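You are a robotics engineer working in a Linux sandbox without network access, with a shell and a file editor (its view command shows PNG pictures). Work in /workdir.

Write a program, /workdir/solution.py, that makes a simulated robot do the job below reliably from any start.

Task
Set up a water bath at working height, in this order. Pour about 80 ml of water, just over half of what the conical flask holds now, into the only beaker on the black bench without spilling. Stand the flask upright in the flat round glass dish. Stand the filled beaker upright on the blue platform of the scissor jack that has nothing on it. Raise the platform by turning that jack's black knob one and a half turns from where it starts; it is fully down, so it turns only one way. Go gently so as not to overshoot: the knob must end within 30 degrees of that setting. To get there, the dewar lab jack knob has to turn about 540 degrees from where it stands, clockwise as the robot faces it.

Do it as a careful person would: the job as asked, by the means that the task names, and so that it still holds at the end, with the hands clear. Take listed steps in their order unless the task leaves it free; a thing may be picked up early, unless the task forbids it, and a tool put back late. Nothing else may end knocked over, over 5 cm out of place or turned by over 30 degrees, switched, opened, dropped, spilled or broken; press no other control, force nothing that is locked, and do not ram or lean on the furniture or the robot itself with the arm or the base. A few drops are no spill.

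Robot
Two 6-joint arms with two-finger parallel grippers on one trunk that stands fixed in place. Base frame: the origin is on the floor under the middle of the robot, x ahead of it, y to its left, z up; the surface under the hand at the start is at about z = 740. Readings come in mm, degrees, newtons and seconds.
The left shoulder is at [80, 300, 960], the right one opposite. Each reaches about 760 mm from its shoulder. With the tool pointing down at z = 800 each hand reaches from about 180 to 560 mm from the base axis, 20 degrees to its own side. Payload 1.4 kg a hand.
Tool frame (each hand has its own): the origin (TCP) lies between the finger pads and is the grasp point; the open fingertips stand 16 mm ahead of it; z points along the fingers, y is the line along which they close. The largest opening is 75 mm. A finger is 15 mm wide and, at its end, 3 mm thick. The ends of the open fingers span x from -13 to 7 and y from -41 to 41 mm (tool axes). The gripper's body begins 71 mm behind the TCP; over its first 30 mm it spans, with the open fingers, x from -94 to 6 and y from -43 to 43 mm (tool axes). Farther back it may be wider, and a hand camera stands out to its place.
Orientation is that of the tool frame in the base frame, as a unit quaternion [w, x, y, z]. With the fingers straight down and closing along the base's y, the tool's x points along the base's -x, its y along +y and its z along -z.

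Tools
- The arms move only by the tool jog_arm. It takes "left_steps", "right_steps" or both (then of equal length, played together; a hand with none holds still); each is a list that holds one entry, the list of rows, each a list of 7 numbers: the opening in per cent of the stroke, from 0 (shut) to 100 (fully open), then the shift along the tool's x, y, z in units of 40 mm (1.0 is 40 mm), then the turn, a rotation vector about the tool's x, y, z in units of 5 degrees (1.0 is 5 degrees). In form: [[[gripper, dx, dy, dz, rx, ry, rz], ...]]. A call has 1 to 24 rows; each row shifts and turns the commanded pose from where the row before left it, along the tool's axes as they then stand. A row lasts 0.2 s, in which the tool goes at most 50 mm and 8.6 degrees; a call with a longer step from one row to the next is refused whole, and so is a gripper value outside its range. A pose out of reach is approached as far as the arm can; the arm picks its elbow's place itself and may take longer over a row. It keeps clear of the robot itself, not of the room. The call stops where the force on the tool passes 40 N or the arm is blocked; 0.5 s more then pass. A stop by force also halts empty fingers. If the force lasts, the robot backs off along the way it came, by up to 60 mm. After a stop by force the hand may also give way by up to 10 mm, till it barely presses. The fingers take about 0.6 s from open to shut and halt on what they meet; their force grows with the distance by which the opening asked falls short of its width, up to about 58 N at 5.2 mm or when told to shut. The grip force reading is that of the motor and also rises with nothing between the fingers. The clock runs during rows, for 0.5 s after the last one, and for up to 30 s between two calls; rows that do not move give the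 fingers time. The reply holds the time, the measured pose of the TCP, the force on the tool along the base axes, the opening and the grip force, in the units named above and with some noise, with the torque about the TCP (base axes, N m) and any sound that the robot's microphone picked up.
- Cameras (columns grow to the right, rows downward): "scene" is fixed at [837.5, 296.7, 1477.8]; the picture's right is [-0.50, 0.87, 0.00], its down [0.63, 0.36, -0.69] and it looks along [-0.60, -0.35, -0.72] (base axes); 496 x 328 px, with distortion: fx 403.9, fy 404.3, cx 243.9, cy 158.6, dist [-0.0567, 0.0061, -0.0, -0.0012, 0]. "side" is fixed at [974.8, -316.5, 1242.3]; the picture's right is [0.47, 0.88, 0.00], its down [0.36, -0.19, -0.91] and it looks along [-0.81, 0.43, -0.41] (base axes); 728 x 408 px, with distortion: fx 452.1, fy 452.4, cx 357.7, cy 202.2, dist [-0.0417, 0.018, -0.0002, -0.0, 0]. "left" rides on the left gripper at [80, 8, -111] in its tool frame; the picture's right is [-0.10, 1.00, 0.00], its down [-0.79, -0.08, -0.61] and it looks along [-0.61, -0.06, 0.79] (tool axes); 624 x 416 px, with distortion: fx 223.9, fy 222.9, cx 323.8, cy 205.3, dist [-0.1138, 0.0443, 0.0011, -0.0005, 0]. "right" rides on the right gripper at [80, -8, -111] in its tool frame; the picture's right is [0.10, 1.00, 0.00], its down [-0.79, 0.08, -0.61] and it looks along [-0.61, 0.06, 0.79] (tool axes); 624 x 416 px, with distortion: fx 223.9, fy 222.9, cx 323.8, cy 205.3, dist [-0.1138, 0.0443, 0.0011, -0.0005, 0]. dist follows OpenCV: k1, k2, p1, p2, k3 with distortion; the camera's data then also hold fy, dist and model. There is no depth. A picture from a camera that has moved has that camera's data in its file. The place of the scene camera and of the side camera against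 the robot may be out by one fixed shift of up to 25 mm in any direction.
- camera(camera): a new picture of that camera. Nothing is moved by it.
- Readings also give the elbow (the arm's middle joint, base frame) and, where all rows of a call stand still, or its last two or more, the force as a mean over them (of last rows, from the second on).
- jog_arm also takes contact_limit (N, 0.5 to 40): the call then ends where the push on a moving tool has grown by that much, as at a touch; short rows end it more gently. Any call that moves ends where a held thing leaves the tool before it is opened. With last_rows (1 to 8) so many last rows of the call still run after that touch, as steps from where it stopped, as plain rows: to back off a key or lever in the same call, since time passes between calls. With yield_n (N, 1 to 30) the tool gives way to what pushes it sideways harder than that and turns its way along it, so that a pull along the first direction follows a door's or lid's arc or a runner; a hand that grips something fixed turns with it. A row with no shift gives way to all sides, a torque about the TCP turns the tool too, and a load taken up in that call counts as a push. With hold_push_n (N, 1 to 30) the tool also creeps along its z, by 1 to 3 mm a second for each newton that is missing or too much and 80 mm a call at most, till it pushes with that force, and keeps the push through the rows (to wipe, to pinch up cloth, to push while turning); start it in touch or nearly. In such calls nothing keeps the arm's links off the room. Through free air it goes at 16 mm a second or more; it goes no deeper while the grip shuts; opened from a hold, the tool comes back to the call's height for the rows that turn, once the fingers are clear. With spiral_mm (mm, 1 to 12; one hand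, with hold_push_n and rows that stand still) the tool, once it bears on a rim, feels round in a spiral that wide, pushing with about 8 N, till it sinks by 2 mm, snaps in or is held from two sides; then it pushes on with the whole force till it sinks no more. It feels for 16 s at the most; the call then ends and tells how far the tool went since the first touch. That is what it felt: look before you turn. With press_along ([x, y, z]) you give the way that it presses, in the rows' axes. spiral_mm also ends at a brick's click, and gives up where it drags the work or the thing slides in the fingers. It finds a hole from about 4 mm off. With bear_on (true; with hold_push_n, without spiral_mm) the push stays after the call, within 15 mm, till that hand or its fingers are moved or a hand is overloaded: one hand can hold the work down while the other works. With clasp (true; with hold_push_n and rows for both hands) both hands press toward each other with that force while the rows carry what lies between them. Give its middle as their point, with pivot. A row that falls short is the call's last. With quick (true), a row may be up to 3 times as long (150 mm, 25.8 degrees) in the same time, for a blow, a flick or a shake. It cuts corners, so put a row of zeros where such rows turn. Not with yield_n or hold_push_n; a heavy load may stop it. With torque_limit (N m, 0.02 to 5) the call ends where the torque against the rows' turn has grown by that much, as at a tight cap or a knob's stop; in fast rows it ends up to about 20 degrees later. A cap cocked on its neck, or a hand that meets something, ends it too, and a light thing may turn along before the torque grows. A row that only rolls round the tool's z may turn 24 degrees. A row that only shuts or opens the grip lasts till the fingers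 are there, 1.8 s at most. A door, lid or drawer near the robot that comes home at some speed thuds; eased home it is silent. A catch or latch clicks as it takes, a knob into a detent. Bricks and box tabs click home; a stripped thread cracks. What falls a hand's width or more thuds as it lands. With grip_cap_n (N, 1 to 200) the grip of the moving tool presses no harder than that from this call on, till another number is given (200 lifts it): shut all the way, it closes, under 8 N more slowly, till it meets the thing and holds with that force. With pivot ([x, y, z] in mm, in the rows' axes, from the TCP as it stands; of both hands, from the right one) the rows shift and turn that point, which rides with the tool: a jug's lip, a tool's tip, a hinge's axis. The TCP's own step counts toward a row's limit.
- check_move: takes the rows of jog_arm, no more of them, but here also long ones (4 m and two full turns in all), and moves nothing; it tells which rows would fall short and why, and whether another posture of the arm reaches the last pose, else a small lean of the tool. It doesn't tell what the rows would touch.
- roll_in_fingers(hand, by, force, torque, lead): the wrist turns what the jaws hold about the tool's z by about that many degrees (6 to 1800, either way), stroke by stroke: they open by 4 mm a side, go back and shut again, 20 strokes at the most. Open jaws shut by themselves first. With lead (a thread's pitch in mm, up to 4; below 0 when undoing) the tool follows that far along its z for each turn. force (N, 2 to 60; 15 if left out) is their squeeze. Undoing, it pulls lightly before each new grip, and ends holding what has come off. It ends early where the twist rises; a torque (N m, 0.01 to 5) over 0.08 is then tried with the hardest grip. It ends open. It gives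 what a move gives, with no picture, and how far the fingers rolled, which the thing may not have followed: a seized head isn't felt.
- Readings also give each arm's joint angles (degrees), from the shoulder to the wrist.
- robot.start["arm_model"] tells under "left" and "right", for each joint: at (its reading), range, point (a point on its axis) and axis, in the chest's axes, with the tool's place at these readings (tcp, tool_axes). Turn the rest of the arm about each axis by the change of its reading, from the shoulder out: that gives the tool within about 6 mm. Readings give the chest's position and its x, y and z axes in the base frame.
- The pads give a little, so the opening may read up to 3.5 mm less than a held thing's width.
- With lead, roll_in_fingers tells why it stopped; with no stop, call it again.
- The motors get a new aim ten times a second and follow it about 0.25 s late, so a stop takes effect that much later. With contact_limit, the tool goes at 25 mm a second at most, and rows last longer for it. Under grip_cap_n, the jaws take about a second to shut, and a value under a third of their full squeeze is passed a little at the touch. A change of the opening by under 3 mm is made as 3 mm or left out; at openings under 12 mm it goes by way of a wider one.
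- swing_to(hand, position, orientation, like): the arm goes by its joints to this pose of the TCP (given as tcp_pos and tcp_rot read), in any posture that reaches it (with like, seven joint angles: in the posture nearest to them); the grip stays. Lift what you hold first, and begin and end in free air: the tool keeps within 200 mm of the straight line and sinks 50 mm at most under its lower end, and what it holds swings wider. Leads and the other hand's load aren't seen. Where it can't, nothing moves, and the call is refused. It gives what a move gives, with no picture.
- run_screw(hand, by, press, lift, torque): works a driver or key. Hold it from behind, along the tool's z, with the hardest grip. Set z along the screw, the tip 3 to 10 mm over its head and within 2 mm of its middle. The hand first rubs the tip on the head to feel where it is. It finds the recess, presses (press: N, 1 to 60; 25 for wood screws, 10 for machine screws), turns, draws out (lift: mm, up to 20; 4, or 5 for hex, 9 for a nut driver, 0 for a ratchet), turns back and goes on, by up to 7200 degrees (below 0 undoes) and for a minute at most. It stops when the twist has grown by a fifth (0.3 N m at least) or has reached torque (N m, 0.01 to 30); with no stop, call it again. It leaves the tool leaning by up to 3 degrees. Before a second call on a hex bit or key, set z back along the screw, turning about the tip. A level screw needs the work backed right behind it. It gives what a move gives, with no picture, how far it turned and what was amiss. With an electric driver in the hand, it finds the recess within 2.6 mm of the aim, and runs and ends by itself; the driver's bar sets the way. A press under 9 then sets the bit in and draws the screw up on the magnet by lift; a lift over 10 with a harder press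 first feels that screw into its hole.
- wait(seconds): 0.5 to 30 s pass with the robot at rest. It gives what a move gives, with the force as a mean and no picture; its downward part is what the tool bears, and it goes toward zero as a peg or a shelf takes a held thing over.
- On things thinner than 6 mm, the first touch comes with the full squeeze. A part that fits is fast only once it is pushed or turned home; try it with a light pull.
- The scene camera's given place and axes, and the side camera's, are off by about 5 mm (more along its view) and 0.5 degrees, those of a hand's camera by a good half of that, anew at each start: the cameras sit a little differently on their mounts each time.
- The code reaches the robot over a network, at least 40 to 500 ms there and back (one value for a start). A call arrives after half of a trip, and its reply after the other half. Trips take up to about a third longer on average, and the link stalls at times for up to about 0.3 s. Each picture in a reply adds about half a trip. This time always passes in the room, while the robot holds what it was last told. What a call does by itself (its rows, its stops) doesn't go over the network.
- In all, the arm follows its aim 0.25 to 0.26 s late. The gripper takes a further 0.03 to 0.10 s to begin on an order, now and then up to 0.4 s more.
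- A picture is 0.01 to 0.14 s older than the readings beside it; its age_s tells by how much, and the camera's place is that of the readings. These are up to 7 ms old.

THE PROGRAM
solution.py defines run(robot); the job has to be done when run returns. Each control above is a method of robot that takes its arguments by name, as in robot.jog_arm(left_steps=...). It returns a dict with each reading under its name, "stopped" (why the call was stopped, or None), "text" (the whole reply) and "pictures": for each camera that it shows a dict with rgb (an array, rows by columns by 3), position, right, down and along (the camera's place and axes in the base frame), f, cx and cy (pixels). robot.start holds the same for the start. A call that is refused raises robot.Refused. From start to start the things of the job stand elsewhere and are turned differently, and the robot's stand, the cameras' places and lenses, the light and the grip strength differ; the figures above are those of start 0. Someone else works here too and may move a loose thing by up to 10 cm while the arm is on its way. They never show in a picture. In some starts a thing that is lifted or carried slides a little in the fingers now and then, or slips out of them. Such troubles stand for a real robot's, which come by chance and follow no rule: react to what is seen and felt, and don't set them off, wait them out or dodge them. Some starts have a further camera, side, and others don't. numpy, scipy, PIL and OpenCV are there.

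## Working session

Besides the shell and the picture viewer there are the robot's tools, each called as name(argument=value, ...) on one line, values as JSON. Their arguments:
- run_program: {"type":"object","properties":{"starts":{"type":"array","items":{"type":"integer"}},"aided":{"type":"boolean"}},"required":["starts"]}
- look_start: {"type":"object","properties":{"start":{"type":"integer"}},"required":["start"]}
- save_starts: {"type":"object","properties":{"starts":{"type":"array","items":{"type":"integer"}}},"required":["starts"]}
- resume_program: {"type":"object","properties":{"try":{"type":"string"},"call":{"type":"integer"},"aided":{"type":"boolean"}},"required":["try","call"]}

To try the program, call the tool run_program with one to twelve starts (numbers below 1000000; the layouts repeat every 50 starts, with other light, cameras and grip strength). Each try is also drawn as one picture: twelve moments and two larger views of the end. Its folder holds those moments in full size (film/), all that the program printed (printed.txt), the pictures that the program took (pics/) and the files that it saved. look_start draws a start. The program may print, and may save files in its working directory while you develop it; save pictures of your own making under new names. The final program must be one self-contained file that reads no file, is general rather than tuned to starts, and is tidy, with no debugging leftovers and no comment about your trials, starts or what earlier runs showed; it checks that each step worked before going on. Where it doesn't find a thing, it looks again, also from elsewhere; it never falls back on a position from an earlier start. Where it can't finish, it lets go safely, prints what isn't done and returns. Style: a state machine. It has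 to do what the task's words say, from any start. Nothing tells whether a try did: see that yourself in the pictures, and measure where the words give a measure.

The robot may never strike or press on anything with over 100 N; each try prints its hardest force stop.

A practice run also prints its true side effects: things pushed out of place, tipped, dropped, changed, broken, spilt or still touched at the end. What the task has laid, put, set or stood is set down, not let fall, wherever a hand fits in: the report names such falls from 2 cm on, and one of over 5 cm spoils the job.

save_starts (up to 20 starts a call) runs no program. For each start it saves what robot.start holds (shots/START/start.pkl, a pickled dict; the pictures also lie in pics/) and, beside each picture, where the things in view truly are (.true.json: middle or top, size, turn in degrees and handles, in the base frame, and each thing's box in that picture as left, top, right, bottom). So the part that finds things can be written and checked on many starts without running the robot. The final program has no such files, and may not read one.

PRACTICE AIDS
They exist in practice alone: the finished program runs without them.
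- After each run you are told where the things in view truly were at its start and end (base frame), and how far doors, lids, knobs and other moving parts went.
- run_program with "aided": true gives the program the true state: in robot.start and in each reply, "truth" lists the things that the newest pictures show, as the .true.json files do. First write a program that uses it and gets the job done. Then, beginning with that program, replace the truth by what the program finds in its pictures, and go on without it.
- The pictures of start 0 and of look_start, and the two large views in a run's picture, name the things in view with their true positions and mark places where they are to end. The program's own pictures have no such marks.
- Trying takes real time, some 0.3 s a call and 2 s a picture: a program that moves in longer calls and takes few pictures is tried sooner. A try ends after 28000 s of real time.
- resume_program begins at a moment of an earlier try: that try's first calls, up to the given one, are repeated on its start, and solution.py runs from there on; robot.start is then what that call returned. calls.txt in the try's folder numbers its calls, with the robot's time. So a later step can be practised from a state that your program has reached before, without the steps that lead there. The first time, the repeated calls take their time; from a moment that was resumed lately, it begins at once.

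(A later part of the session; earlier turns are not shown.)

run_program(starts=[200,201,202,203,204,205,206,207,208,209,210,211])

```text
start 200: the program ran to its end; ended at 879 s after 522 calls; force stops 0; side effects: none; picture: runs/065_start200/film.png
truly, at the start (base frame, mm): conical flask middle [536.0, -155.0, 812.0], turned -92.0 degrees; lab beaker middle [490.0, 248.0, 787.0], turned -87.0 degrees; petri dish middle [384.0, -174.0, 747.0], turned -127.0 degrees; dewar lab jack top top [480.0, 0.0, 796.0], turned -90.0 degrees; dewar lab jack knob middle [383.0, 0.0, 768.0], turned to -0.0 degrees (shut 0.0, open 5040.0); lid middle [540.0, 360.0, 829.0], turned -90.0 degrees; silica sand jar middle [540.0, 360.0, 786.0], turned -90.0 degrees; soapy water tray middle [528.0, -400.0, 761.0], turned -90.0 degrees; lid middle [540.0, 440.0, 829.0], turned -90.0 degrees; silica gel jar middle [540.0, 440.0, 786.0], turned -90.0 degrees; wiping cloth middle [357.0, 478.0, 741.0], its own corners [[234.0, 604.0, 741.0], [230.0, 365.0, 741.0], [471.0, 358.0, 741.0], [476.0, 597.0, 741.0]], 100% lying open; front organiser lid middle [647.0, 277.0, 896.0], turned to -0.0 degrees (shut 0.0, open 100.0); second organiser lid middle [704.0, 277.0, 896.0], turned to -0.0 degrees (shut 0.0, open 100.0); ultrasonic cleaner start key middle [704.0, -293.0, 815.0], slid to -0.0 (shut 0.0, open 2.0); lab thermometer middle [260.0, -550.0, 745.0], turned -90.0 degrees; dewar lab jack thrust collar middle [390.0, 0.0, 768.0], slid to -0.0 (shut -2.0, open 70.0)
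truly, at the end (base frame, mm): conical flask middle [387.0, -174.0, 824.0], turned -87.0 degrees; lab beaker middle [475.0, -1.0, 857.0], turned -46.0 degrees; petri dish middle [388.0, -174.0, 747.0], turned -129.0 degrees; dewar lab jack top top [479.0, 0.0, 809.0], turned -90.0 degrees; dewar lab jack knob middle [383.0, 0.0, 775.0], turned to 539.4 degrees (shut 0.0, open 5040.0); lid middle [540.0, 360.0, 829.0], turned -90.0 degrees; lid middle [540.0, 440.0, 829.0], turned -90.0 degrees; front organiser lid middle [647.0, 277.0, 896.0], turned to -0.0 degrees (shut 0.0, open 100.0); slit foam collar middle [715.0, -386.0, 907.0]; soapy water tray middle [528.0, -400.0, 761.0], turned -90.0 degrees; second organiser lid middle [704.0, 277.0, 896.0], turned to -0.0 degrees (shut 0.0, open 100.0); foam pad middle [712.0, -384.0, 882.0]; ultrasonic cleaner lid middle [712.0, -396.0, 867.0], turned to -0.0 degrees (shut 0.0, open 100.0); wiping cloth middle [357.0, 478.0, 741.0], its own corners [[234.0, 604.0, 741.0], [230.0, 365.0, 741.0], [471.0, 358.0, 741.0], [476.0, 597.0, 741.0]], 100% lying open; ultrasonic cleaner start key middle [704.0, -293.0, 815.0], slid to -0.0 (shut 0.0, open 2.0); third organiser lid middle [761.0, 277.0, 896.0], turned to -0.0 degrees (shut 0.0, open 100.0)
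truly, parts that move: dewar lab jack knob turns from 0 (shut) to 5040 (open) degrees: -0 at the start, -0 to 539.4 on the way, 539.4 at the end; front organiser lid turns from 0 (shut) to 100 (open) degrees: -0 at the start, -0 to -0 on the way, -0 at the end; second organiser lid turns from 0 (shut) to 100 (open) degrees: -0 at the start, -0 to -0 on the way, -0 at the end; ultrasonic cleaner start key slides from 0 (shut) to 2 (open) mm: -0 at the start, -0 to -0 on the way, -0 at the end; dewar lab jack thrust collar slides from -2 (shut) to 70 (open) mm: -0 at the start, -0 to 6.8 on the way, 6.8 at the end; dewar lab jack platform slides from 0 (shut) to 126 (open) mm: -0 at the start, -0 to 13.5 on the way, 13.5 at the end; dewar lab jack lower inner arm turns from -2 (shut) to 62 (open) degrees: -0 at the start, -0 to 2.4 on the way, 2.4 at the end; dewar lab jack upper outer arm turns from -2 (shut) to 62 (open) degrees: -0 at the start, -0 to 4.8 on the way, 4.8 at the end

start 201: the program ran to its end; ended at 708 s after 451 calls; force stops 0; side effects: none; picture: runs/065_start201/film.png
truly, at the start (base frame, mm): conical flask middle [534.0, -299.0, 812.0], turned 147.0 degrees; lab beaker middle [366.0, 138.0, 787.0], turned -170.0 degrees; petri dish middle [375.0, -276.0, 747.0], turned 138.0 degrees; dewar lab jack top top [530.0, -50.0, 796.0], turned -90.0 degrees; dewar lab jack knob middle [433.0, -50.0, 768.0], turned to -0.0 degrees (shut 0.0, open 5040.0); wiping cloth middle [407.0, 428.0, 741.0], its own corners [[284.0, 554.0, 741.0], [280.0, 315.0, 741.0], [521.0, 308.0, 741.0], [526.0, 547.0, 741.0]], 100% lying open; lid middle [590.0, 310.0, 829.0], turned -90.0 degrees; lid middle [590.0, 390.0, 829.0],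 turned -90.0 degrees; silica sand jar middle [590.0, 310.0, 786.0], turned -90.0 degrees; silica gel jar middle [590.0, 390.0, 786.0], turned -90.0 degrees; soapy water tray middle [578.0, -450.0, 761.0], turned -90.0 degrees; dewar lab jack thrust collar middle [440.0, -50.0, 768.0], slid to -0.0 (shut -2.0, open 70.0); dewar lab jack lower inner arm middle [486.0, -50.0, 764.0], turned to -0.0 degrees (shut -2.0, open 62.0); dewar lab jack platform middle [530.0, -50.0, 793.0], slid to -0.0 (shut 0.0, open 126.0); front organiser lid middle [697.0, 227.0, 896.0], turned to -0.0 degrees (shut 0.0, open 100.0); dewar lab jack middle [530.0, -50.0, 748.0], turned -90.0 degrees
truly, at the end (base frame, mm): conical flask middle [377.0, -277.0, 824.0], turned 151.0 degrees; lab beaker middle [533.0, -53.0, 857.0], turned -140.0 degrees; petri dish middle [377.0, -277.0, 747.0], turned 135.0 degrees; dewar lab jack top top [528.0, -50.0, 809.0], turned -90.0 degrees; dewar lab jack knob middle [432.0, -50.0, 775.0], turned to 538.0 degrees (shut 0.0, open 5040.0); lid middle [590.0, 390.0, 829.0], turned -90.0 degrees; lid middle [590.0, 310.0, 829.0], turned -90.0 degrees; wiping cloth middle [407.0, 428.0, 741.0], its own corners [[284.0, 554.0, 741.0], [280.0, 315.0, 741.0], [521.0, 308.0, 741.0], [526.0, 547.0, 741.0]], 100% lying open; silica gel jar middle [590.0, 390.0, 786.0], turned -90.0 degrees; silica sand jar middle [590.0, 310.0, 786.0], turned -90.0 degrees; front organiser lid middle [697.0, 227.0, 896.0], turned to -0.0 degrees (shut 0.0, open 100.0); soapy water tray middle [578.0, -450.0, 761.0], turned -90.0 degrees; slit foam collar middle [765.0, -436.0, 907.0]; foam pad middle [762.0, -434.0, 882.0]; second organiser lid middle [754.0, 227.0, 896.0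], turned to -0.0 degrees (shut 0.0, open 100.0); ultrasonic cleaner lid middle [762.0, -446.0, 867.0], turned to -0.0 degrees (shut 0.0, open 100.0)
truly, parts that move: dewar lab jack knob turns from 0 (shut) to 5040 (open) degrees: -0 at the start, -0 to 538 on the way, 538 at the end; dewar lab jack thrust collar slides from -2 (shut) to 70 (open) mm: -0 at the start, -0 to 6.8 on the way, 6.8 at the end; dewar lab jack lower inner arm turns from -2 (shut) to 62 (open) degrees: -0 at the start, -0 to 2.4 on the way, 2.4 at the end; dewar lab jack platform slides from 0 (shut) to 126 (open) mm: -0 at the start, -0 to 13.4 on the way, 13.4 at the end; front organiser lid turns from 0 (shut) to 100 (open) degrees: -0 at the start, -0 to -0 on the way, -0 at the end; dewar lab jack upper outer arm turns from -2 (shut) to 62 (open) degrees: -0 at the start, -0 to 4.8 on the way, 4.8 at the end; dewar lab jack lower outer arm turns from -2 (shut) to 62 (open) degrees: -0 at the start, -0 to 4.8 on the way, 4.8 at the end; second organiser lid turns from 0 (shut) to 100 (open) degrees: -0 at the start, -0 to -0 on the way, -0 at the end

start 202: the program ran to its end; ended at 973 s after 632 calls; force stops 0; side effects: none; picture: runs/065_start202/film.png
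truly, at the start (base frame, mm): conical flask middle [608.0, -241.0, 812.0], turned 26.0 degrees; lab beaker middle [411.0, 176.0, 787.0], turned 62.0 degrees; petri dish middle [446.0, -226.0, 747.0], turned -30.0 degrees; dewar lab jack top top [580.0, 0.0, 796.0], turned -90.0 degrees; dewar lab jack knob middle [483.0, 0.0, 768.0], turned to -0.0 degrees (shut 0.0, open 5040.0); wiping cloth middle [457.0, 478.0, 741.0], its own corners [[334.0, 604.0, 741.0], [330.0, 365.0, 741.0], [571.0, 358.0, 741.0], [576.0, 597.0, 741.0]], 100% lying open; lid middle [640.0, 360.0, 829.0], turned -90.0 degrees; silica sand jar middle [640.0, 360.0, 786.0], turned -90.0 degrees; soapy water tray middle [628.0, -400.0, 761.0], turned -90.0 degrees; lid middle [640.0, 440.0, 829.0], turned -90.0 degrees; lab thermometer middle [360.0, -550.0, 745.0], turned -90.0 degrees; silica gel jar middle [640.0, 440.0, 786.0], turned -90.0 degrees; marker pen middle [430.0, -600.0, 749.0], turned -90.0 degrees; dewar lab jack thrust collar middle [490.0, 0.0, 768.0], slid to -0.0 (shut -2.0, open 70.0); front organiser lid middle [747.0, 277.0, 896.0], turned to -0.0 degrees (shut 0.0, open 100.0); dewar lab jack lower inner arm middle [536.0, 0.0, 764.0], turned to -0.0 degrees (shut -2.0, open 62.0)
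truly, at the end (base frame, mm): conical flask middle [446.0, -227.0, 824.0], turned 24.0 degrees; lab beaker middle [577.0, -5.0, 857.0], turned 93.0 degrees; petri dish middle [446.0, -228.0, 747.0], turned -33.0 degrees; dewar lab jack top top [578.0, 0.0, 809.0], turned -90.0 degrees; dewar lab jack knob middle [482.0, 0.0, 775.0], turned to 538.9 degrees (shut 0.0, open 5040.0); lid middle [640.0, 360.0, 829.0], turned -90.0 degrees; lid middle [640.0, 440.0, 829.0], turned -90.0 degrees; wiping cloth middle [457.0, 478.0, 741.0], its own corners [[334.0, 604.0, 741.0], [330.0, 365.0, 741.0], [571.0, 358.0, 741.0], [576.0, 597.0, 741.0]], 100% lying open; silica sand jar middle [640.0, 360.0, 786.0], turned -90.0 degrees; soapy water tray middle [628.0, -400.0, 761.0], turned -90.0 degrees; front organiser lid middle [747.0, 277.0, 896.0], turned to -0.0 degrees (shut 0.0, open 100.0); silica gel jar middle [640.0, 440.0, 786.0], turned -90.0 degrees; lab thermometer middle [360.0, -550.0, 745.0], turned -90.0 degrees; marker pen middle [430.0, -600.0, 749.0], turned -90.0 degrees; slit foam collar middle [815.0, -386.0, 907.0]; second organiser lid middle [804.0, 277.0, 896.0], turned to -0.0 degrees (shut 0.0, open 100.0)
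truly, parts that move: dewar lab jack knob turns from 0 (shut) to 5040 (open) degrees: -0 at the start, -0 to 538.9 on the way, 538.9 at the end; dewar lab jack thrust collar slides from -2 (shut) to 70 (open) mm: -0 at the start, -0 to 6.8 on the way, 6.8 at the end; front organiser lid turns from 0 (shut) to 100 (open) degrees: -0 at the start, -0 to -0 on the way, -0 at the end; dewar lab jack lower inner arm turns from -2 (shut) to 62 (open) degrees: -0 at the start, -0 to 2.4 on the way, 2.4 at the end; dewar lab jack upper inner arm turns from -2 (shut) to 62 (open) degrees: -0 at the start, -0 to 4.8 on the way, 4.8 at the end; dewar lab jack platform slides from 0 (shut) to 126 (open) mm: -0 at the start, -0 to 13.5 on the way, 13.5 at the end; dewar lab jack upper outer arm turns from -2 (shut) to 62 (open) degrees: -0 at the start, -0 to 4.8 on the way, 4.8 at the end; dewar lab jack lower outer arm turns from -2 (shut) to 62 (open) degrees: -0 at the start, -0 to 4.8 on the way, 4.8 at the end
Trouble: the flask has slid in the fingers
Trouble: the beaker has slid in the fingers
Trouble: the beaker has slid in the fingers

start 203: the program ran to its end; ended at 767 s after 493 calls; force stops 0; side effects: none; picture: runs/065_start203/film.png
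truly, at the start (base frame, mm): conical flask middle [581.0, -252.0, 812.0], turned -100.0 degrees; lab beaker middle [531.0, 162.0, 787.0], turned -86.0 degrees; petri dish middle [421.0, -203.0, 747.0], turned -118.0 degrees; dewar lab jack top top [530.0, 0.0, 796.0], turned -90.0 degrees; dewar lab jack knob middle [433.0, 0.0, 768.0], turned to -0.0 degrees (shut 0.0, open 5040.0); lid middle [590.0, 360.0, 829.0], turned -90.0 degrees; silica sand jar middle [590.0, 360.0, 786.0], turned -90.0 degrees; wiping cloth middle [407.0, 478.0, 741.0], its own corners [[284.0, 604.0, 741.0], [280.0, 365.0, 741.0], [521.0, 358.0, 741.0], [526.0, 597.0, 741.0]], 100% lying open; soapy water tray middle [578.0, -400.0, 761.0], turned -90.0 degrees; lid middle [590.0, 440.0, 829.0], turned -90.0 degrees; silica gel jar middle [590.0, 440.0, 786.0], turned -90.0 degrees; front organiser lid middle [697.0, 277.0, 896.0], turned to -0.0 degrees (shut 0.0, open 100.0); lab thermometer middle [310.0, -550.0, 745.0], turned -90.0 degrees; dewar lab jack thrust collar middle [440.0, 0.0, 768.0], slid to -0.0 (shut -2.0, open 70.0); marker pen middle [380.0, -600.0, 749.0], turned -90.0 degrees; dewar lab jack upper inner arm middle [498.0, 0.0, 779.0], turned to -0.0 degrees (shut -2.0, open 62.0)
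truly, at the end (base frame, mm): conical flask middle [422.0, -203.0, 824.0], turned -81.0 degrees; lab beaker middle [530.0, -1.0, 857.0], turned -62.0 degrees; petri dish middle [422.0, -203.0, 747.0], turned -119.0 degrees; dewar lab jack top top [529.0, 0.0, 809.0], turned -90.0 degrees; dewar lab jack knob middle [433.0, 0.0, 775.0], turned to 538.1 degrees (shut 0.0, open 5040.0); lid middle [590.0, 360.0, 829.0], turned -90.0 degrees; lid middle [590.0, 440.0, 829.0], turned -90.0 degrees; front organiser lid middle [697.0, 277.0, 896.0], turned to -0.0 degrees (shut 0.0, open 100.0); silica sand jar middle [590.0, 360.0, 786.0], turned -90.0 degrees; silica gel jar middle [590.0, 440.0, 786.0], turned -90.0 degrees; soapy water tray middle [578.0, -400.0, 761.0], turned -90.0 degrees; wiping cloth middle [407.0, 478.0, 741.0], its own corners [[284.0, 604.0, 741.0], [280.0, 365.0, 741.0], [521.0, 358.0, 741.0], [526.0, 597.0, 741.0]], 100% lying open; slit foam collar middle [765.0, -386.0, 907.0]; second organiser lid middle [754.0, 277.0, 896.0], turned to -0.0 degrees (shut 0.0, open 100.0); foam pad middle [762.0, -384.0, 882.0]; lab thermometer middle [310.0, -550.0, 745.0], turned -90.0 degrees
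truly, parts that move: dewar lab jack knob turns from 0 (shut) to 5040 (open) degrees: -0 at the start, -0 to 538.1 on the way, 538.1 at the end; front organiser lid turns from 0 (shut) to 100 (open) degrees: -0 at the start, -0 to -0 on the way, -0 at the end; dewar lab jack thrust collar slides from -2 (shut) to 70 (open) mm: -0 at the start, -0 to 6.8 on the way, 6.8 at the end; dewar lab jack upper inner arm turns from -2 (shut) to 62 (open) degrees: -0 at the start, -0 to 4.8 on the way, 4.8 at the end; second organiser lid turns from 0 (shut) to 100 (open) degrees: -0 at the start, -0 to -0 on the way, -0 at the end; dewar lab jack platform slides from 0 (shut) to 126 (open) mm: -0 at the start, -0 to 13.5 on the way, 13.5 at the end; dewar lab jack lower inner arm turns from -2 (shut) to 62 (open) degrees: -0 at the start, -0 to 2.4 on the way, 2.4 at the end; dewar lab jack upper outer arm turns from -2 (shut) to 62 (open) degrees: -0 at the start, -0 to 4.8 on the way, 4.8 at the end

start 204: the program ran to its end; ended at 878 s after 497 calls; force stops 0; side effects: none; picture: runs/065_start204/film.png
truly, at the start (base frame, mm): conical flask middle [532.0, -190.0, 812.0], turned 105.0 degrees; lab beaker middle [320.0, 89.0, 787.0], turned -143.0 degrees; petri dish middle [292.0, -269.0, 747.0], turned -118.0 degrees; dewar lab jack top top [480.0, 0.0, 796.0], turned -90.0 degrees; dewar lab jack knob middle [383.0, 0.0, 768.0], turned to -0.0 degrees (shut 0.0, open 5040.0); lid middle [540.0, 360.0, 829.0], turned -90.0 degrees; silica sand jar middle [540.0, 360.0, 786.0], turned -90.0 degrees; lid middle [540.0, 440.0, 829.0], turned -90.0 degrees; soapy water tray middle [528.0, -400.0, 761.0], turned -90.0 degrees; silica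 gel jar middle [540.0, 440.0, 786.0], turned -90.0 degrees; wiping cloth middle [357.0, 478.0, 741.0], its own corners [[234.0, 604.0, 741.0], [230.0, 365.0, 741.0], [471.0, 358.0, 741.0], [476.0, 597.0, 741.0]], 100% lying open; front organiser lid middle [647.0, 277.0, 896.0], turned to -0.0 degrees (shut 0.0, open 100.0); second organiser lid middle [704.0, 277.0, 896.0], turned to -0.0 degrees (shut 0.0, open 100.0); ultrasonic cleaner start key middle [704.0, -293.0, 815.0], slid to -0.0 (shut 0.0, open 2.0); dewar lab jack thrust collar middle [390.0, 0.0, 768.0], slid to -0.0 (shut -2.0, open 70.0); dewar lab jack upper inner arm middle [448.0, 0.0, 779.0], turned to -0.0 degrees (shut -2.0, open 62.0)
truly, at the end (base frame, mm): conical flask middle [295.0, -269.0, 824.0], turned 81.0 degrees; lab beaker middle [482.0, 0.0, 857.0], turned -99.0 degrees; petri dish middle [295.0, -269.0, 747.0], turned -120.0 degrees; dewar lab jack top top [481.0, 0.0, 809.0], turned -90.0 degrees; dewar lab jack knob middle [385.0, -1.0, 775.0], turned to 540.2 degrees (shut 0.0, open 5040.0); lid middle [540.0, 360.0, 829.0], turned -90.0 degrees; lid middle [540.0, 440.0, 829.0], turned -90.0 degrees; front organiser lid middle [647.0, 277.0, 896.0], turned to -0.0 degrees (shut 0.0, open 100.0); silica sand jar middle [540.0, 360.0, 786.0], turned -90.0 degrees; silica gel jar middle [540.0, 440.0, 786.0], turned -90.0 degrees; slit foam collar middle [715.0, -386.0, 907.0]; soapy water tray middle [528.0, -400.0, 761.0], turned -90.0 degrees; second organiser lid middle [704.0, 277.0, 896.0], turned to -0.0 degrees (shut 0.0, open 100.0); foam pad middle [712.0, -384.0, 882.0]; ultrasonic cleaner lid middle [712.0, -396.0, 867.0], turned to -0.0 degrees (shut 0.0, open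 100.0); wiping cloth middle [357.0, 478.0, 741.0], its own corners [[234.0, 604.0, 741.0], [230.0, 365.0, 741.0], [471.0, 358.0, 741.0], [476.0, 597.0, 741.0]], 100% lying open
truly, parts that move: dewar lab jack knob turns from 0 (shut) to 5040 (open) degrees: -0 at the start, -0 to 540.2 on the way, 540.2 at the end; front organiser lid turns from 0 (shut) to 100 (open) degrees: -0 at the start, -0 to -0 on the way, -0 at the end; second organiser lid turns from 0 (shut) to 100 (open) degrees: -0 at the start, -0 to -0 on the way, -0 at the end; ultrasonic cleaner start key slides from 0 (shut) to 2 (open) mm: -0 at the start, -0 to -0 on the way, -0 at the end; dewar lab jack thrust collar slides from -2 (shut) to 70 (open) mm: -0 at the start, -0 to 6.8 on the way, 6.8 at the end; dewar lab jack upper inner arm turns from -2 (shut) to 62 (open) degrees: -0 at the start, -0 to 4.9 on the way, 4.9 at the end; dewar lab jack platform slides from 0 (shut) to 126 (open) mm: -0 at the start, -0 to 13.5 on the way, 13.5 at the end; dewar lab jack lower inner arm turns from -2 (shut) to 62 (open) degrees: -0 at the start, -0 to 2.4 on the way, 2.4 at the end

start 205: the program ran to its end; ended at 925 s after 498 calls; force stops 0; side effects: none; picture: runs/065_start205/film.png
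truly, at the start (base frame, mm): conical flask middle [480.0, -227.0, 812.0], turned -93.0 degrees; lab beaker middle [373.0, 280.0, 787.0], turned -162.0 degrees; petri dish middle [272.0, -323.0, 747.0], turned 167.0 degrees; dewar lab jack top top [480.0, 0.0, 796.0], turned -90.0 degrees; dewar lab jack knob middle [383.0, 0.0, 768.0], turned to -0.0 degrees (shut 0.0, open 5040.0); lid middle [540.0, 360.0, 829.0], turned -90.0 degrees; silica sand jar middle [540.0, 360.0, 786.0], turned -90.0 degrees; lid middle [540.0, 440.0, 829.0], turned -90.0 degrees; soapy water tray middle [528.0, -400.0, 761.0], turned -90.0 degrees; silica gel jar middle [540.0, 440.0, 786.0], turned -90.0 degrees; wiping cloth middle [357.0, 478.0, 741.0], its own corners [[234.0, 604.0, 741.0], [230.0, 365.0, 741.0], [471.0, 358.0, 741.0], [476.0, 597.0, 741.0]], 100% lying open; front organiser lid middle [647.0, 277.0, 896.0], turned to -0.0 degrees (shut 0.0, open 100.0); second organiser lid middle [704.0, 277.0, 896.0], turned to -0.0 degrees (shut 0.0, open 100.0); ultrasonic cleaner start key middle [704.0, -293.0, 815.0], slid to -0.0 (shut 0.0, open 2.0); dewar lab jack thrust collar middle [390.0, 0.0, 768.0], slid to -0.0 (shut -2.0, open 70.0); dewar lab jack platform middle [480.0, 0.0, 793.0], slid to -0.0 (shut 0.0, open 126.0)
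truly, at the end (base frame, mm): conical flask middle [270.0, -322.0, 824.0], turned -158.0 degrees; lab beaker middle [484.0, 2.0, 857.0], turned -154.0 degrees; petri dish middle [268.0, -322.0, 747.0], turned 168.0 degrees; dewar lab jack top top [480.0, 0.0, 809.0], turned -90.0 degrees; dewar lab jack knob middle [384.0, 0.0, 775.0], turned to 538.3 degrees (shut 0.0, open 5040.0); lid middle [540.0, 360.0, 829.0], turned -90.0 degrees; lid middle [540.0, 440.0, 829.0], turned -90.0 degrees; front organiser lid middle [647.0, 277.0, 896.0], turned to -0.0 degrees (shut 0.0, open 100.0); silica sand jar middle [540.0, 360.0, 786.0], turned -90.0 degrees; soapy water tray middle [528.0, -400.0, 761.0], turned -90.0 degrees; slit foam collar middle [715.0, -386.0, 907.0]; silica gel jar middle [540.0, 440.0, 786.0], turned -90.0 degrees; foam pad middle [712.0, -384.0, 882.0]; second organiser lid middle [704.0, 277.0, 896.0], turned to -0.0 degrees (shut 0.0, open 100.0); ultrasonic cleaner lid middle [712.0, -396.0, 867.0], turned to -0.0 degrees (shut 0.0, open 100.0); wiping cloth middle [357.0, 478.0, 741.0], its own corners [[234.0, 604.0, 741.0], [230.0, 365.0, 741.0], [471.0, 358.0, 741.0], [476.0, 597.0, 741.0]], 100% lying open
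truly, parts that move: dewar lab jack knob turns from 0 (shut) to 5040 (open) degrees: -0 at the start, -0 to 538.3 on the way, 538.3 at the end; front organiser lid turns from 0 (shut) to 100 (open) degrees: -0 at the start, -0 to -0 on the way, -0 at the end; second organiser lid turns from 0 (shut) to 100 (open) degrees: -0 at the start, -0 to -0 on the way, -0 at the end; ultrasonic cleaner start key slides from 0 (shut) to 2 (open) mm: -0 at the start, -0 to -0 on the way, -0 at the end; dewar lab jack thrust collar slides from -2 (shut) to 70 (open) mm: -0 at the start, -0 to 6.8 on the way, 6.8 at the end; dewar lab jack platform slides from 0 (shut) to 126 (open) mm: -0 at the start, -0 to 13.5 on the way, 13.5 at the end; dewar lab jack lower inner arm turns from -2 (shut) to 62 (open) degrees: -0 at the start, -0 to 2.4 on the way, 2.4 at the end; dewar lab jack upper outer arm turns from -2 (shut) to 62 (open) degrees: -0 at the start, -0 to 4.8 on the way, 4.8 at the end

start 206: the program ran to its end; ended at 806 s after 468 calls; force stops 0; side effects: none; picture: runs/065_start206/film.png
truly, at the start (base frame, mm): conical flask middle [565.0, -274.0, 812.0], turned 3.0 degrees; lab beaker middle [395.0, 240.0, 787.0], turned 136.0 degrees; petri dish middle [347.0, -179.0, 747.0], turned 107.0 degrees; dewar lab jack top top [530.0, 0.0, 796.0], turned -90.0 degrees; dewar lab jack knob middle [433.0, 0.0, 768.0], turned to -0.0 degrees (shut 0.0, open 5040.0); lid middle [590.0, 360.0, 829.0], turned -90.0 degrees; wiping cloth middle [407.0, 478.0, 741.0], its own corners [[284.0, 604.0, 741.0], [280.0, 365.0, 741.0], [521.0, 358.0, 741.0], [526.0, 597.0, 741.0]], 100% lying open; silica sand jar middle [590.0, 360.0, 786.0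], turned -90.0 degrees; lid middle [590.0, 440.0, 829.0], turned -90.0 degrees; soapy water tray middle [578.0, -400.0, 761.0], turned -90.0 degrees; silica gel jar middle [590.0, 440.0, 786.0], turned -90.0 degrees; front organiser lid middle [697.0, 277.0, 896.0], turned to -0.0 degrees (shut 0.0, open 100.0); lab thermometer middle [310.0, -550.0, 745.0], turned -90.0 degrees; dewar lab jack thrust collar middle [440.0, 0.0, 768.0], slid to -0.0 (shut -2.0, open 70.0); marker pen middle [380.0, -600.0, 749.0], turned -90.0 degrees; dewar lab jack upper inner arm middle [498.0, 0.0, 779.0], turned to -0.0 degrees (shut -2.0, open 62.0)
truly, at the end (base frame, mm): conical flask middle [346.0, -180.0, 824.0], turned 20.0 degrees; lab beaker middle [530.0, -2.0, 857.0], turned 160.0 degrees; petri dish middle [346.0, -180.0, 747.0], turned 107.0 degrees; dewar lab jack top top [528.0, 0.0, 809.0], turned -90.0 degrees; dewar lab jack knob middle [432.0, 0.0, 775.0], turned to 538.5 degrees (shut 0.0, open 5040.0); lid middle [590.0, 360.0, 829.0], turned -90.0 degrees; lid middle [590.0, 440.0, 829.0], turned -90.0 degrees; front organiser lid middle [697.0, 277.0, 896.0], turned to -0.0 degrees (shut 0.0, open 100.0); silica sand jar middle [590.0, 360.0, 786.0], turned -90.0 degrees; silica gel jar middle [590.0, 440.0, 786.0], turned -90.0 degrees; wiping cloth middle [407.0, 478.0, 741.0], its own corners [[284.0, 604.0, 741.0], [280.0, 365.0, 741.0], [521.0, 358.0, 741.0], [526.0, 597.0, 741.0]], 100% lying open; soapy water tray middle [578.0, -400.0, 761.0], turned -90.0 degrees; slit foam collar middle [765.0, -386.0, 907.0]; second organiser lid middle [754.0, 277.0, 896.0], turned to -0.0 degrees (shut 0.0, open 100.0); foam pad middle [762.0, -384.0, 882.0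]; ultrasonic cleaner lid middle [762.0, -396.0, 867.0], turned to -0.0 degrees (shut 0.0, open 100.0)
truly, parts that move: dewar lab jack knob turns from 0 (shut) to 5040 (open) degrees: -0 at the start, -0 to 538.5 on the way, 538.5 at the end; front organiser lid turns from 0 (shut) to 100 (open) degrees: -0 at the start, -0 to -0 on the way, -0 at the end; dewar lab jack thrust collar slides from -2 (shut) to 70 (open) mm: -0 at the start, -0 to 6.8 on the way, 6.8 at the end; dewar lab jack upper inner arm turns from -2 (shut) to 62 (open) degrees: -0 at the start, -0 to 4.8 on the way, 4.8 at the end; second organiser lid turns from 0 (shut) to 100 (open) degrees: -0 at the start, -0 to -0 on the way, -0 at the end; dewar lab jack platform slides from 0 (shut) to 126 (open) mm: -0 at the start, -0 to 13.5 on the way, 13.5 at the end; dewar lab jack lower inner arm turns from -2 (shut) to 62 (open) degrees: -0 at the start, -0 to 2.4 on the way, 2.4 at the end; dewar lab jack upper outer arm turns from -2 (shut) to 62 (open) degrees: -0 at the start, -0 to 4.8 on the way, 4.8 at the end

start 207: the program ran to its end; ended at 672 s after 466 calls; force stops 0; side effects: none; picture: runs/065_start207/film.png
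truly, at the start (base frame, mm): conical flask middle [571.0, -291.0, 812.0], turned 110.0 degrees; lab beaker middle [381.0, 254.0, 787.0], turned 154.0 degrees; petri dish middle [397.0, -445.0, 747.0], turned -12.0 degrees; dewar lab jack top top [530.0, -50.0, 796.0], turned -90.0 degrees; dewar lab jack knob middle [433.0, -50.0, 768.0], turned to -0.0 degrees (shut 0.0, open 5040.0); wiping cloth middle [407.0, 428.0, 741.0], its own corners [[284.0, 554.0, 741.0], [280.0, 315.0, 741.0], [521.0, 308.0, 741.0], [526.0, 547.0, 741.0]], 100% lying open; lid middle [590.0, 310.0, 829.0], turned -90.0 degrees; lid middle [590.0, 390.0, 829.0], turned -90.0 degrees; silica sand jar middle [590.0, 310.0, 786.0], turned -90.0 degrees; silica gel jar middle [590.0, 390.0, 786.0], turned -90.0 degrees; soapy water tray middle [578.0, -450.0, 761.0], turned -90.0 degrees; dewar lab jack thrust collar middle [440.0, -50.0, 768.0], slid to -0.0 (shut -2.0, open 70.0); dewar lab jack lower inner arm middle [486.0, -50.0, 764.0], turned to -0.0 degrees (shut -2.0, open 62.0); dewar lab jack platform middle [530.0, -50.0, 793.0], slid to -0.0 (shut 0.0, open 126.0); front organiser lid middle [697.0, 227.0, 896.0], turned to -0.0 degrees (shut 0.0, open 100.0); dewar lab jack middle [530.0, -50.0, 748.0], turned -90.0 degrees
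truly, at the end (base frame, mm): conical flask middle [400.0, -446.0, 824.0], turned 91.0 degrees; lab beaker middle [530.0, -51.0, 857.0], turned 162.0 degrees; petri dish middle [400.0, -446.0, 747.0], turned -14.0 degrees; dewar lab jack top top [530.0, -50.0, 809.0], turned -90.0 degrees; dewar lab jack knob middle [434.0, -50.0, 775.0], turned to 538.4 degrees (shut 0.0, open 5040.0); lid middle [590.0, 390.0, 829.0], turned -90.0 degrees; lid middle [590.0, 310.0, 829.0], turned -90.0 degrees; wiping cloth middle [407.0, 428.0, 741.0], its own corners [[284.0, 554.0, 741.0], [280.0, 315.0, 741.0], [521.0, 308.0, 741.0], [526.0, 547.0, 741.0]], 100% lying open; silica gel jar middle [590.0, 390.0, 786.0], turned -90.0 degrees; silica sand jar middle [590.0, 310.0, 786.0], turned -90.0 degrees; front organiser lid middle [697.0, 227.0, 896.0], turned to -0.0 degrees (shut 0.0, open 100.0); soapy water tray middle [578.0, -450.0, 761.0], turned -90.0 degrees; slit foam collar middle [765.0, -436.0, 907.0]; second organiser lid middle [754.0, 227.0, 896.0], turned to -0.0 degrees (shut 0.0, open 100.0); foam pad middle [762.0, -434.0, 882.0]; ultrasonic cleaner lid middle [762.0, -446.0, 867.0], turned to -0.0 degrees (shut 0.0, open 100.0)
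truly, parts that move: dewar lab jack knob turns from 0 (shut) to 5040 (open) degrees: -0 at the start, -0 to 538.4 on the way, 538.4 at the end; dewar lab jack thrust collar slides from -2 (shut) to 70 (open) mm: -0 at the start, -0 to -0 on the way, -0 at the end; dewar lab jack lower inner arm turns from -2 (shut) to 62 (open) degrees: -0 at the start, -0 to 2.4 on the way, 2.4 at the end; dewar lab jack platform slides from 0 (shut) to 126 (open) mm: -0 at the start, -0 to 13.5 on the way, 13.5 at the end; front organiser lid turns from 0 (shut) to 100 (open) degrees: -0 at the start, -0 to -0 on the way, -0 at the end; dewar lab jack upper outer arm turns from -2 (shut) to 62 (open) degrees: -0 at the start, -0 to 4.8 on the way, 4.8 at the end; dewar lab jack lower outer arm turns from -2 (shut) to 62 (open) degrees: -0 at the start, -0 to 4.8 on the way, 4.8 at the end; second organiser lid turns from 0 (shut) to 100 (open) degrees: -0 at the start, -0 to -0 on the way, -0 at the end

start 208: the program ran to its end; ended at 847 s after 492 calls; force stops 0; side effects: none; picture: runs/065_start208/film.png
truly, at the start (base frame, mm): conical flask middle [636.0, -239.0, 812.0], turned 84.0 degrees; lab beaker middle [450.0, 273.0, 787.0], turned -84.0 degrees; petri dish middle [382.0, -312.0, 747.0], turned 124.0 degrees; dewar lab jack top top [580.0, 0.0, 796.0], turned -90.0 degrees; dewar lab jack knob middle [483.0, 0.0, 768.0], turned to -0.0 degrees (shut 0.0, open 5040.0); wiping cloth middle [457.0, 478.0, 741.0], its own corners [[334.0, 604.0, 741.0], [330.0, 365.0, 741.0], [571.0, 358.0, 741.0], [576.0, 597.0, 741.0]], 100% lying open; lid middle [640.0, 360.0, 829.0], turned -90.0 degrees; silica sand jar middle [640.0, 360.0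, 786.0], turned -90.0 degrees; soapy water tray middle [628.0, -400.0, 761.0], turned -90.0 degrees; lid middle [640.0, 440.0, 829.0], turned -90.0 degrees; lab thermometer middle [360.0, -550.0, 745.0], turned -90.0 degrees; silica gel jar middle [640.0, 440.0, 786.0], turned -90.0 degrees; dewar lab jack thrust collar middle [490.0, 0.0, 768.0], slid to -0.0 (shut -2.0, open 70.0); marker pen middle [430.0, -600.0, 749.0], turned -90.0 degrees; dewar lab jack lower inner arm middle [536.0, 0.0, 764.0], turned to -0.0 degrees (shut -2.0, open 62.0); dewar lab jack upper inner arm middle [548.0, 0.0, 779.0], turned to -0.0 degrees (shut -2.0, open 62.0)
truly, at the end (base frame, mm): conical flask middle [383.0, -312.0, 824.0], turned 76.0 degrees; lab beaker middle [579.0, 1.0, 857.0], turned -79.0 degrees; petri dish middle [383.0, -312.0, 747.0], turned 124.0 degrees; dewar lab jack top top [578.0, 0.0, 809.0], turned -90.0 degrees; dewar lab jack knob middle [482.0, 0.0, 775.0], turned to 537.8 degrees (shut 0.0, open 5040.0); lid middle [640.0, 360.0, 829.0], turned -90.0 degrees; lid middle [640.0, 440.0, 829.0], turned -90.0 degrees; wiping cloth middle [457.0, 478.0, 741.0], its own corners [[334.0, 604.0, 741.0], [330.0, 365.0, 741.0], [571.0, 358.0, 741.0], [576.0, 597.0, 741.0]], 100% lying open; silica sand jar middle [640.0, 360.0, 786.0], turned -90.0 degrees; front organiser lid middle [747.0, 277.0, 896.0], turned to -0.0 degrees (shut 0.0, open 100.0); silica gel jar middle [640.0, 440.0, 786.0], turned -90.0 degrees; soapy water tray middle [628.0, -400.0, 761.0], turned -90.0 degrees; lab thermometer middle [360.0, -550.0, 745.0], turned -90.0 degrees; marker pen middle [430.0, -600.0, 749.0], turned -90.0 degrees; slit foam collar middle [815.0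, -386.0, 907.0]; second organiser lid middle [804.0, 277.0, 896.0], turned to -0.0 degrees (shut 0.0, open 100.0)
truly, parts that move: dewar lab jack knob turns from 0 (shut) to 5040 (open) degrees: -0 at the start, -0 to 537.8 on the way, 537.8 at the end; dewar lab jack thrust collar slides from -2 (shut) to 70 (open) mm: -0 at the start, -0 to 6.8 on the way, 6.8 at the end; dewar lab jack lower inner arm turns from -2 (shut) to 62 (open) degrees: -0 at the start, -0 to 2.4 on the way, 2.4 at the end; dewar lab jack upper inner arm turns from -2 (shut) to 62 (open) degrees: -0 at the start, -0 to 4.8 on the way, 4.8 at the end; front organiser lid turns from 0 (shut) to 100 (open) degrees: -0 at the start, -0 to -0 on the way, -0 at the end; dewar lab jack platform slides from 0 (shut) to 126 (open) mm: -0 at the start, -0 to 13.4 on the way, 13.4 at the end; dewar lab jack upper outer arm turns from -2 (shut) to 62 (open) degrees: -0 at the start, -0 to 4.8 on the way, 4.8 at the end; dewar lab jack lower outer arm turns from -2 (shut) to 62 (open) degrees: -0 at the start, -0 to 4.8 on the way, 4.8 at the end

start 209: the program ran to its end; ended at 667 s after 454 calls; force stops 0; side effects: none; picture: runs/065_start209/film.png
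truly, at the start (base frame, mm): conical flask middle [627.0, -212.0, 812.0], turned 88.0 degrees; lab beaker middle [416.0, 193.0, 787.0], turned 73.0 degrees; petri dish middle [522.0, -310.0, 747.0], turned -172.0 degrees; dewar lab jack top top [580.0, 0.0, 796.0], turned -90.0 degrees; dewar lab jack knob middle [483.0, 0.0, 768.0], turned to -0.0 degrees (shut 0.0, open 5040.0); wiping cloth middle [457.0, 478.0, 741.0], its own corners [[334.0, 604.0, 741.0], [330.0, 365.0, 741.0], [571.0, 358.0, 741.0], [576.0, 597.0, 741.0]], 100% lying open; lid middle [640.0, 360.0, 829.0], turned -90.0 degrees; silica sand jar middle [640.0, 360.0, 786.0], turned -90.0 degrees; soapy water tray middle [628.0, -400.0, 761.0], turned -90.0 degrees; lid middle [640.0, 440.0, 829.0], turned -90.0 degrees; lab thermometer middle [360.0, -550.0, 745.0], turned -90.0 degrees; silica gel jar middle [640.0, 440.0, 786.0], turned -90.0 degrees; dewar lab jack thrust collar middle [490.0, 0.0, 768.0], slid to -0.0 (shut -2.0, open 70.0); marker pen middle [430.0, -600.0, 749.0], turned -90.0 degrees; dewar lab jack lower inner arm middle [536.0, 0.0, 764.0], turned to -0.0 degrees (shut -2.0, open 62.0); dewar lab jack upper inner arm middle [548.0, 0.0, 779.0], turned to -0.0 degrees (shut -2.0, open 62.0)
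truly, at the end (base frame, mm): conical flask middle [522.0, -312.0, 824.0], turned 77.0 degrees; lab beaker middle [576.0, -4.0, 857.0], turned 100.0 degrees; petri dish middle [523.0, -312.0, 747.0], turned -174.0 degrees; dewar lab jack top top [578.0, 0.0, 809.0], turned -90.0 degrees; dewar lab jack knob middle [482.0, 0.0, 775.0], turned to 539.5 degrees (shut 0.0, open 5040.0); lid middle [640.0, 360.0, 829.0], turned -90.0 degrees; lid middle [640.0, 440.0, 829.0], turned -90.0 degrees; wiping cloth middle [457.0, 478.0, 741.0], its own corners [[334.0, 604.0, 741.0], [330.0, 365.0, 741.0], [571.0, 358.0, 741.0], [576.0, 597.0, 741.0]], 100% lying open; silica sand jar middle [640.0, 360.0, 786.0], turned -90.0 degrees; silica gel jar middle [640.0, 440.0, 786.0], turned -90.0 degrees; front organiser lid middle [747.0, 277.0, 896.0], turned to -0.0 degrees (shut 0.0, open 100.0); soapy water tray middle [628.0, -400.0, 761.0], turned -90.0 degrees; lab thermometer middle [360.0, -550.0, 745.0], turned -90.0 degrees; marker pen middle [430.0, -600.0, 749.0], turned -90.0 degrees; second organiser lid middle [804.0, 277.0, 896.0], turned to -0.0 degrees (shut 0.0, open 100.0); slit foam collar middle [815.0, -386.0, 907.0]
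truly, parts that move: dewar lab jack knob turns from 0 (shut) to 5040 (open) degrees: -0 at the start, -0 to 539.5 on the way, 539.5 at the end; dewar lab jack thrust collar slides from -2 (shut) to 70 (open) mm: -0 at the start, -0 to 6.8 on the way, 6.8 at the end; dewar lab jack lower inner arm turns from -2 (shut) to 62 (open) degrees: -0 at the start, -0 to 2.4 on the way, 2.4 at the end; dewar lab jack upper inner arm turns from -2 (shut) to 62 (open) degrees: -0 at the start, -0 to 4.8 on the way, 4.8 at the end; front organiser lid turns from 0 (shut) to 100 (open) degrees: -0 at the start, -0 to -0 on the way, -0 at the end; dewar lab jack platform slides from 0 (shut) to 126 (open) mm: -0 at the start, -0 to 13.5 on the way, 13.5 at the end; dewar lab jack upper outer arm turns from -2 (shut) to 62 (open) degrees: -0 at the start, -0 to 4.8 on the way, 4.8 at the end; dewar lab jack lower outer arm turns from -2 (shut) to 62 (open) degrees: -0 at the start, -0 to 4.8 on the way, 4.8 at the end

start 210: the program ran to its end; ended at 714 s after 465 calls; force stops 0; side effects: none; picture: runs/065_start210/film.png
truly, at the start (base frame, mm): conical flask middle [530.0, -182.0, 812.0], turned 4.0 degrees; lab beaker middle [350.0, 230.0, 787.0], turned 177.0 degrees; petri dish middle [421.0, -315.0, 747.0], turned -117.0 degrees; dewar lab jack top top [530.0, 0.0, 796.0], turned -90.0 degrees; dewar lab jack knob middle [433.0, 0.0, 768.0], turned to -0.0 degrees (shut 0.0, open 5040.0); lid middle [590.0, 360.0, 829.0], turned -90.0 degrees; silica sand jar middle [590.0, 360.0, 786.0], turned -90.0 degrees; wiping cloth middle [407.0, 478.0, 741.0], its own corners [[284.0, 604.0, 741.0], [280.0, 365.0, 741.0], [521.0, 358.0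, 741.0], [526.0, 597.0, 741.0]], 100% lying open; soapy water tray middle [578.0, -400.0, 761.0], turned -90.0 degrees; lid middle [590.0, 440.0, 829.0], turned -90.0 degrees; silica gel jar middle [590.0, 440.0, 786.0], turned -90.0 degrees; lab thermometer middle [310.0, -550.0, 745.0], turned -90.0 degrees; front organiser lid middle [697.0, 277.0, 896.0], turned to -0.0 degrees (shut 0.0, open 100.0); dewar lab jack thrust collar middle [440.0, 0.0, 768.0], slid to -0.0 (shut -2.0, open 70.0); marker pen middle [380.0, -600.0, 749.0], turned -90.0 degrees; dewar lab jack lower inner arm middle [486.0, 0.0, 764.0], turned to -0.0 degrees (shut -2.0, open 62.0)
truly, at the end (base frame, mm): conical flask middle [425.0, -316.0, 824.0], turned 9.0 degrees; lab beaker middle [531.0, 0.0, 857.0], turned -152.0 degrees; petri dish middle [425.0, -316.0, 747.0], turned -117.0 degrees; dewar lab jack top top [529.0, 0.0, 809.0], turned -90.0 degrees; dewar lab jack knob middle [433.0, 0.0, 775.0], turned to 537.9 degrees (shut 0.0, open 5040.0); lid middle [590.0, 360.0, 829.0], turned -90.0 degrees; lid middle [590.0, 440.0, 829.0], turned -90.0 degrees; front organiser lid middle [697.0, 277.0, 896.0], turned to -0.0 degrees (shut 0.0, open 100.0); silica sand jar middle [590.0, 360.0, 786.0], turned -90.0 degrees; soapy water tray middle [578.0, -400.0, 761.0], turned -90.0 degrees; silica gel jar middle [590.0, 440.0, 786.0], turned -90.0 degrees; wiping cloth middle [407.0, 478.0, 741.0], its own corners [[284.0, 604.0, 741.0], [280.0, 365.0, 741.0], [521.0, 358.0, 741.0], [526.0, 597.0, 741.0]], 100% lying open; slit foam collar middle [765.0, -386.0, 907.0]; foam pad middle [762.0, -384.0, 882.0]; second organiser lid middle [754.0, 277.0, 896.0], turned to -0.0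 degrees (shut 0.0, open 100.0); lab thermometer middle [310.0, -550.0, 745.0], turned -90.0 degrees
truly, parts that move: dewar lab jack knob turns from 0 (shut) to 5040 (open) degrees: -0 at the start, -0 to 537.9 on the way, 537.9 at the end; front organiser lid turns from 0 (shut) to 100 (open) degrees: -0 at the start, -0 to -0 on the way, -0 at the end; dewar lab jack thrust collar slides from -2 (shut) to 70 (open) mm: -0 at the start, -0 to 6.8 on the way, 6.8 at the end; dewar lab jack lower inner arm turns from -2 (shut) to 62 (open) degrees: -0 at the start, -0 to 2.4 on the way, 2.4 at the end; second organiser lid turns from 0 (shut) to 100 (open) degrees: -0 at the start, -0 to -0 on the way, -0 at the end; dewar lab jack platform slides from 0 (shut) to 126 (open) mm: -0 at the start, -0 to 13.4 on the way, 13.4 at the end; dewar lab jack upper outer arm turns from -2 (shut) to 62 (open) degrees: -0 at the start, -0 to 4.8 on the way, 4.8 at the end; dewar lab jack lower outer arm turns from -2 (shut) to 62 (open) degrees: -0 at the start, -0 to 4.8 on the way, 4.8 at the end

start 211: the program ran to its end; ended at 878 s after 495 calls; force stops 0; side effects: none; picture: runs/065_start211/film.png
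truly, at the start (base frame, mm): conical flask middle [535.0, -201.0, 812.0], turned 41.0 degrees; lab beaker middle [408.0, 217.0, 787.0], turned 102.0 degrees; petri dish middle [374.0, -307.0, 747.0], turned 119.0 degrees; dewar lab jack top top [480.0, 0.0, 796.0], turned -90.0 degrees; dewar lab jack knob middle [383.0, 0.0, 768.0], turned to -0.0 degrees (shut 0.0, open 5040.0); lid middle [540.0, 360.0, 829.0], turned -90.0 degrees; silica sand jar middle [540.0, 360.0, 786.0], turned -90.0 degrees; lid middle [540.0, 440.0, 829.0], turned -90.0 degrees; soapy water tray middle [528.0, -400.0, 761.0], turned -90.0 degrees; silica gel jar middle [540.0, 440.0, 786.0], turned -90.0 degrees; wiping cloth middle [357.0, 478.0, 741.0], its own corners [[234.0, 604.0, 741.0], [230.0, 365.0, 741.0], [471.0, 358.0, 741.0], [476.0, 597.0, 741.0]], 100% lying open; front organiser lid middle [647.0, 277.0, 896.0], turned to -0.0 degrees (shut 0.0, open 100.0); second organiser lid middle [704.0, 277.0, 896.0], turned to -0.0 degrees (shut 0.0, open 100.0); ultrasonic cleaner start key middle [704.0, -293.0, 815.0], slid to -0.0 (shut 0.0, open 2.0); dewar lab jack upper inner arm middle [448.0, 0.0, 779.0], turned to -0.0 degrees (shut -2.0, open 62.0); dewar lab jack thrust collar middle [390.0, 0.0, 768.0], slid to -0.0 (shut -2.0, open 70.0)
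truly, at the end (base frame, mm): conical flask middle [375.0, -308.0, 824.0], turned 26.0 degrees; lab beaker middle [480.0, -3.0, 857.0], turned 109.0 degrees; petri dish middle [376.0, -308.0, 747.0], turned 118.0 degrees; dewar lab jack top top [479.0, 0.0, 809.0], turned -90.0 degrees; dewar lab jack knob middle [383.0, 0.0, 775.0], turned to 538.5 degrees (shut 0.0, open 5040.0); lid middle [540.0, 360.0, 829.0], turned -90.0 degrees; front organiser lid middle [647.0, 277.0, 896.0], turned to -0.0 degrees (shut 0.0, open 100.0); slit foam collar middle [715.0, -386.0, 907.0]; soapy water tray middle [528.0, -400.0, 761.0], turned -90.0 degrees; foam pad middle [712.0, -384.0, 882.0]; second organiser lid middle [704.0, 277.0, 896.0], turned to -0.0 degrees (shut 0.0, open 100.0); ultrasonic cleaner lid middle [712.0, -396.0, 867.0], turned to -0.0 degrees (shut 0.0, open 100.0); wiping cloth middle [357.0, 478.0, 741.0], its own corners [[234.0, 604.0, 741.0], [230.0, 365.0, 741.0], [471.0, 358.0, 741.0], [476.0, 597.0, 741.0]], 100% lying open; ultrasonic cleaner start key middle [704.0, -293.0, 815.0], slid to -0.0 (shut 0.0, open 2.0); third organiser lid middle [761.0, 277.0, 896.0], turned to -0.0 degrees (shut 0.0, open 100.0); lab thermometer middle [260.0, -550.0, 745.0], turned -90.0 degrees
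truly, parts that move: dewar lab jack knob turns from 0 (shut) to 5040 (open) degrees: -0 at the start, -0 to 538.5 on the way, 538.5 at the end; front organiser lid turns from 0 (shut) to 100 (open) degrees: -0 at the start, -0 to -0 on the way, -0 at the end; second organiser lid turns from 0 (shut) to 100 (open) degrees: -0 at the start, -0 to -0 on the way, -0 at the end; ultrasonic cleaner start key slides from 0 (shut) to 2 (open) mm: -0 at the start, -0 to -0 on the way, -0 at the end; dewar lab jack upper inner arm turns from -2 (shut) to 62 (open) degrees: -0 at the start, -0 to 4.8 on the way, 4.8 at the end; dewar lab jack thrust collar slides from -2 (shut) to 70 (open) mm: -0 at the start, -0 to 6.8 on the way, 6.8 at the end; dewar lab jack platform slides from 0 (shut) to 126 (open) mm: -0 at the start, -0 to 13.5 on the way, 13.5 at the end; dewar lab jack lower inner arm turns from -2 (shut) to 62 (open) degrees: -0 at the start, -0 to 2.4 on the way, 2.4 at the end
```

```bash
cd /workdir; ls runs/065_start202 runs/065_start202/film; ls runs/065_start202/pics | wc -l; ls runs/065_start202/pics | sed -n '30,50p' | tr '\n' ' '; cat runs/065_start202/pics/$(ls runs/065_start202/pics | grep json | sed -n 20p); sed -n '150,160p' runs/065_start202/calls.txt; cat dev/gv.py | cut -c1-200 | head -30
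```

```text
runs/065_start202:
calls.txt
film
film.png
pics
printed.txt
solution.py

runs/065_start202/film:
00_0s.png
01_37s.png
02_72s.png
03_119s.png
04_167s.png
05_239s.png
06_329s.png
07_457s.png
08_595s.png
09_738s.png
10_864s.png
11_973s.png
232
051_right.png 055_right.json 055_right.png 061_left.json 061_left.png 066_right.json 066_right.png 069_right.json 069_right.png 083_right.json 083_right.png 105_right.json 105_right.png 107_left.json 107_left.png 111_left.json 111_left.png 112_left.json 112_left.png 116_left.json 116_left.png {"position": [474.8, -257.8, 844.0], "right": [-0.115, 0.9912, -0.065], "down": [-0.4424, 0.0075, 0.8968], "along": [0.8894, 0.1319, 0.4376], "f": 223.9, "cx": 323.8, "cy": 205.3, "fy": 222.9, "dist": [-0.1138, 0.0443, 0.0011, -0.0005, 0], "model": "radial", "age_s": 0.091}150 229.9 s jog_arm
151 230.2 s camera
152 231.8 s jog_arm
153 233.2 s jog_arm
154 234.6 s jog_arm
155 235.9 s jog_arm
156 237.2 s jog_arm
157 238.6 s jog_arm
158 240.0 s jog_arm
159 241.3 s jog_arm
160 242.7 s jog_arm
exec(open('/workdir/dev/load.py').read())
D=logs(sys.argv[1]);V=[l for l in D['views'] if l['tag'].endswith('fill')]
idx=eval(sys.argv[2]);P=tru_at(D,V[0])['beaker'];ims=[]
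for i in idx:
    v=V[i]['v'];u=v.project(P+40*UP).astype(int);im=cv2.copyMakeBorder(bgr(v),100,100,100,100,0)
    ims.append(cv2.resize(im[u[1]+100-75:u[1]+100+65,u[0]+100-60:u[0]+100+60],None,fx=3,fy=3,interpolation=cv2.INTER_CUBIC))
top=np.hstack(ims);full=bgr(V[idx[-1]]['v'])
cv2.imwrite('/tmp/g.png',np.vstack([top,cv2.copyMakeBorder(full,0,0,0,top.shape[1]-full.shape[1],0)]))
```

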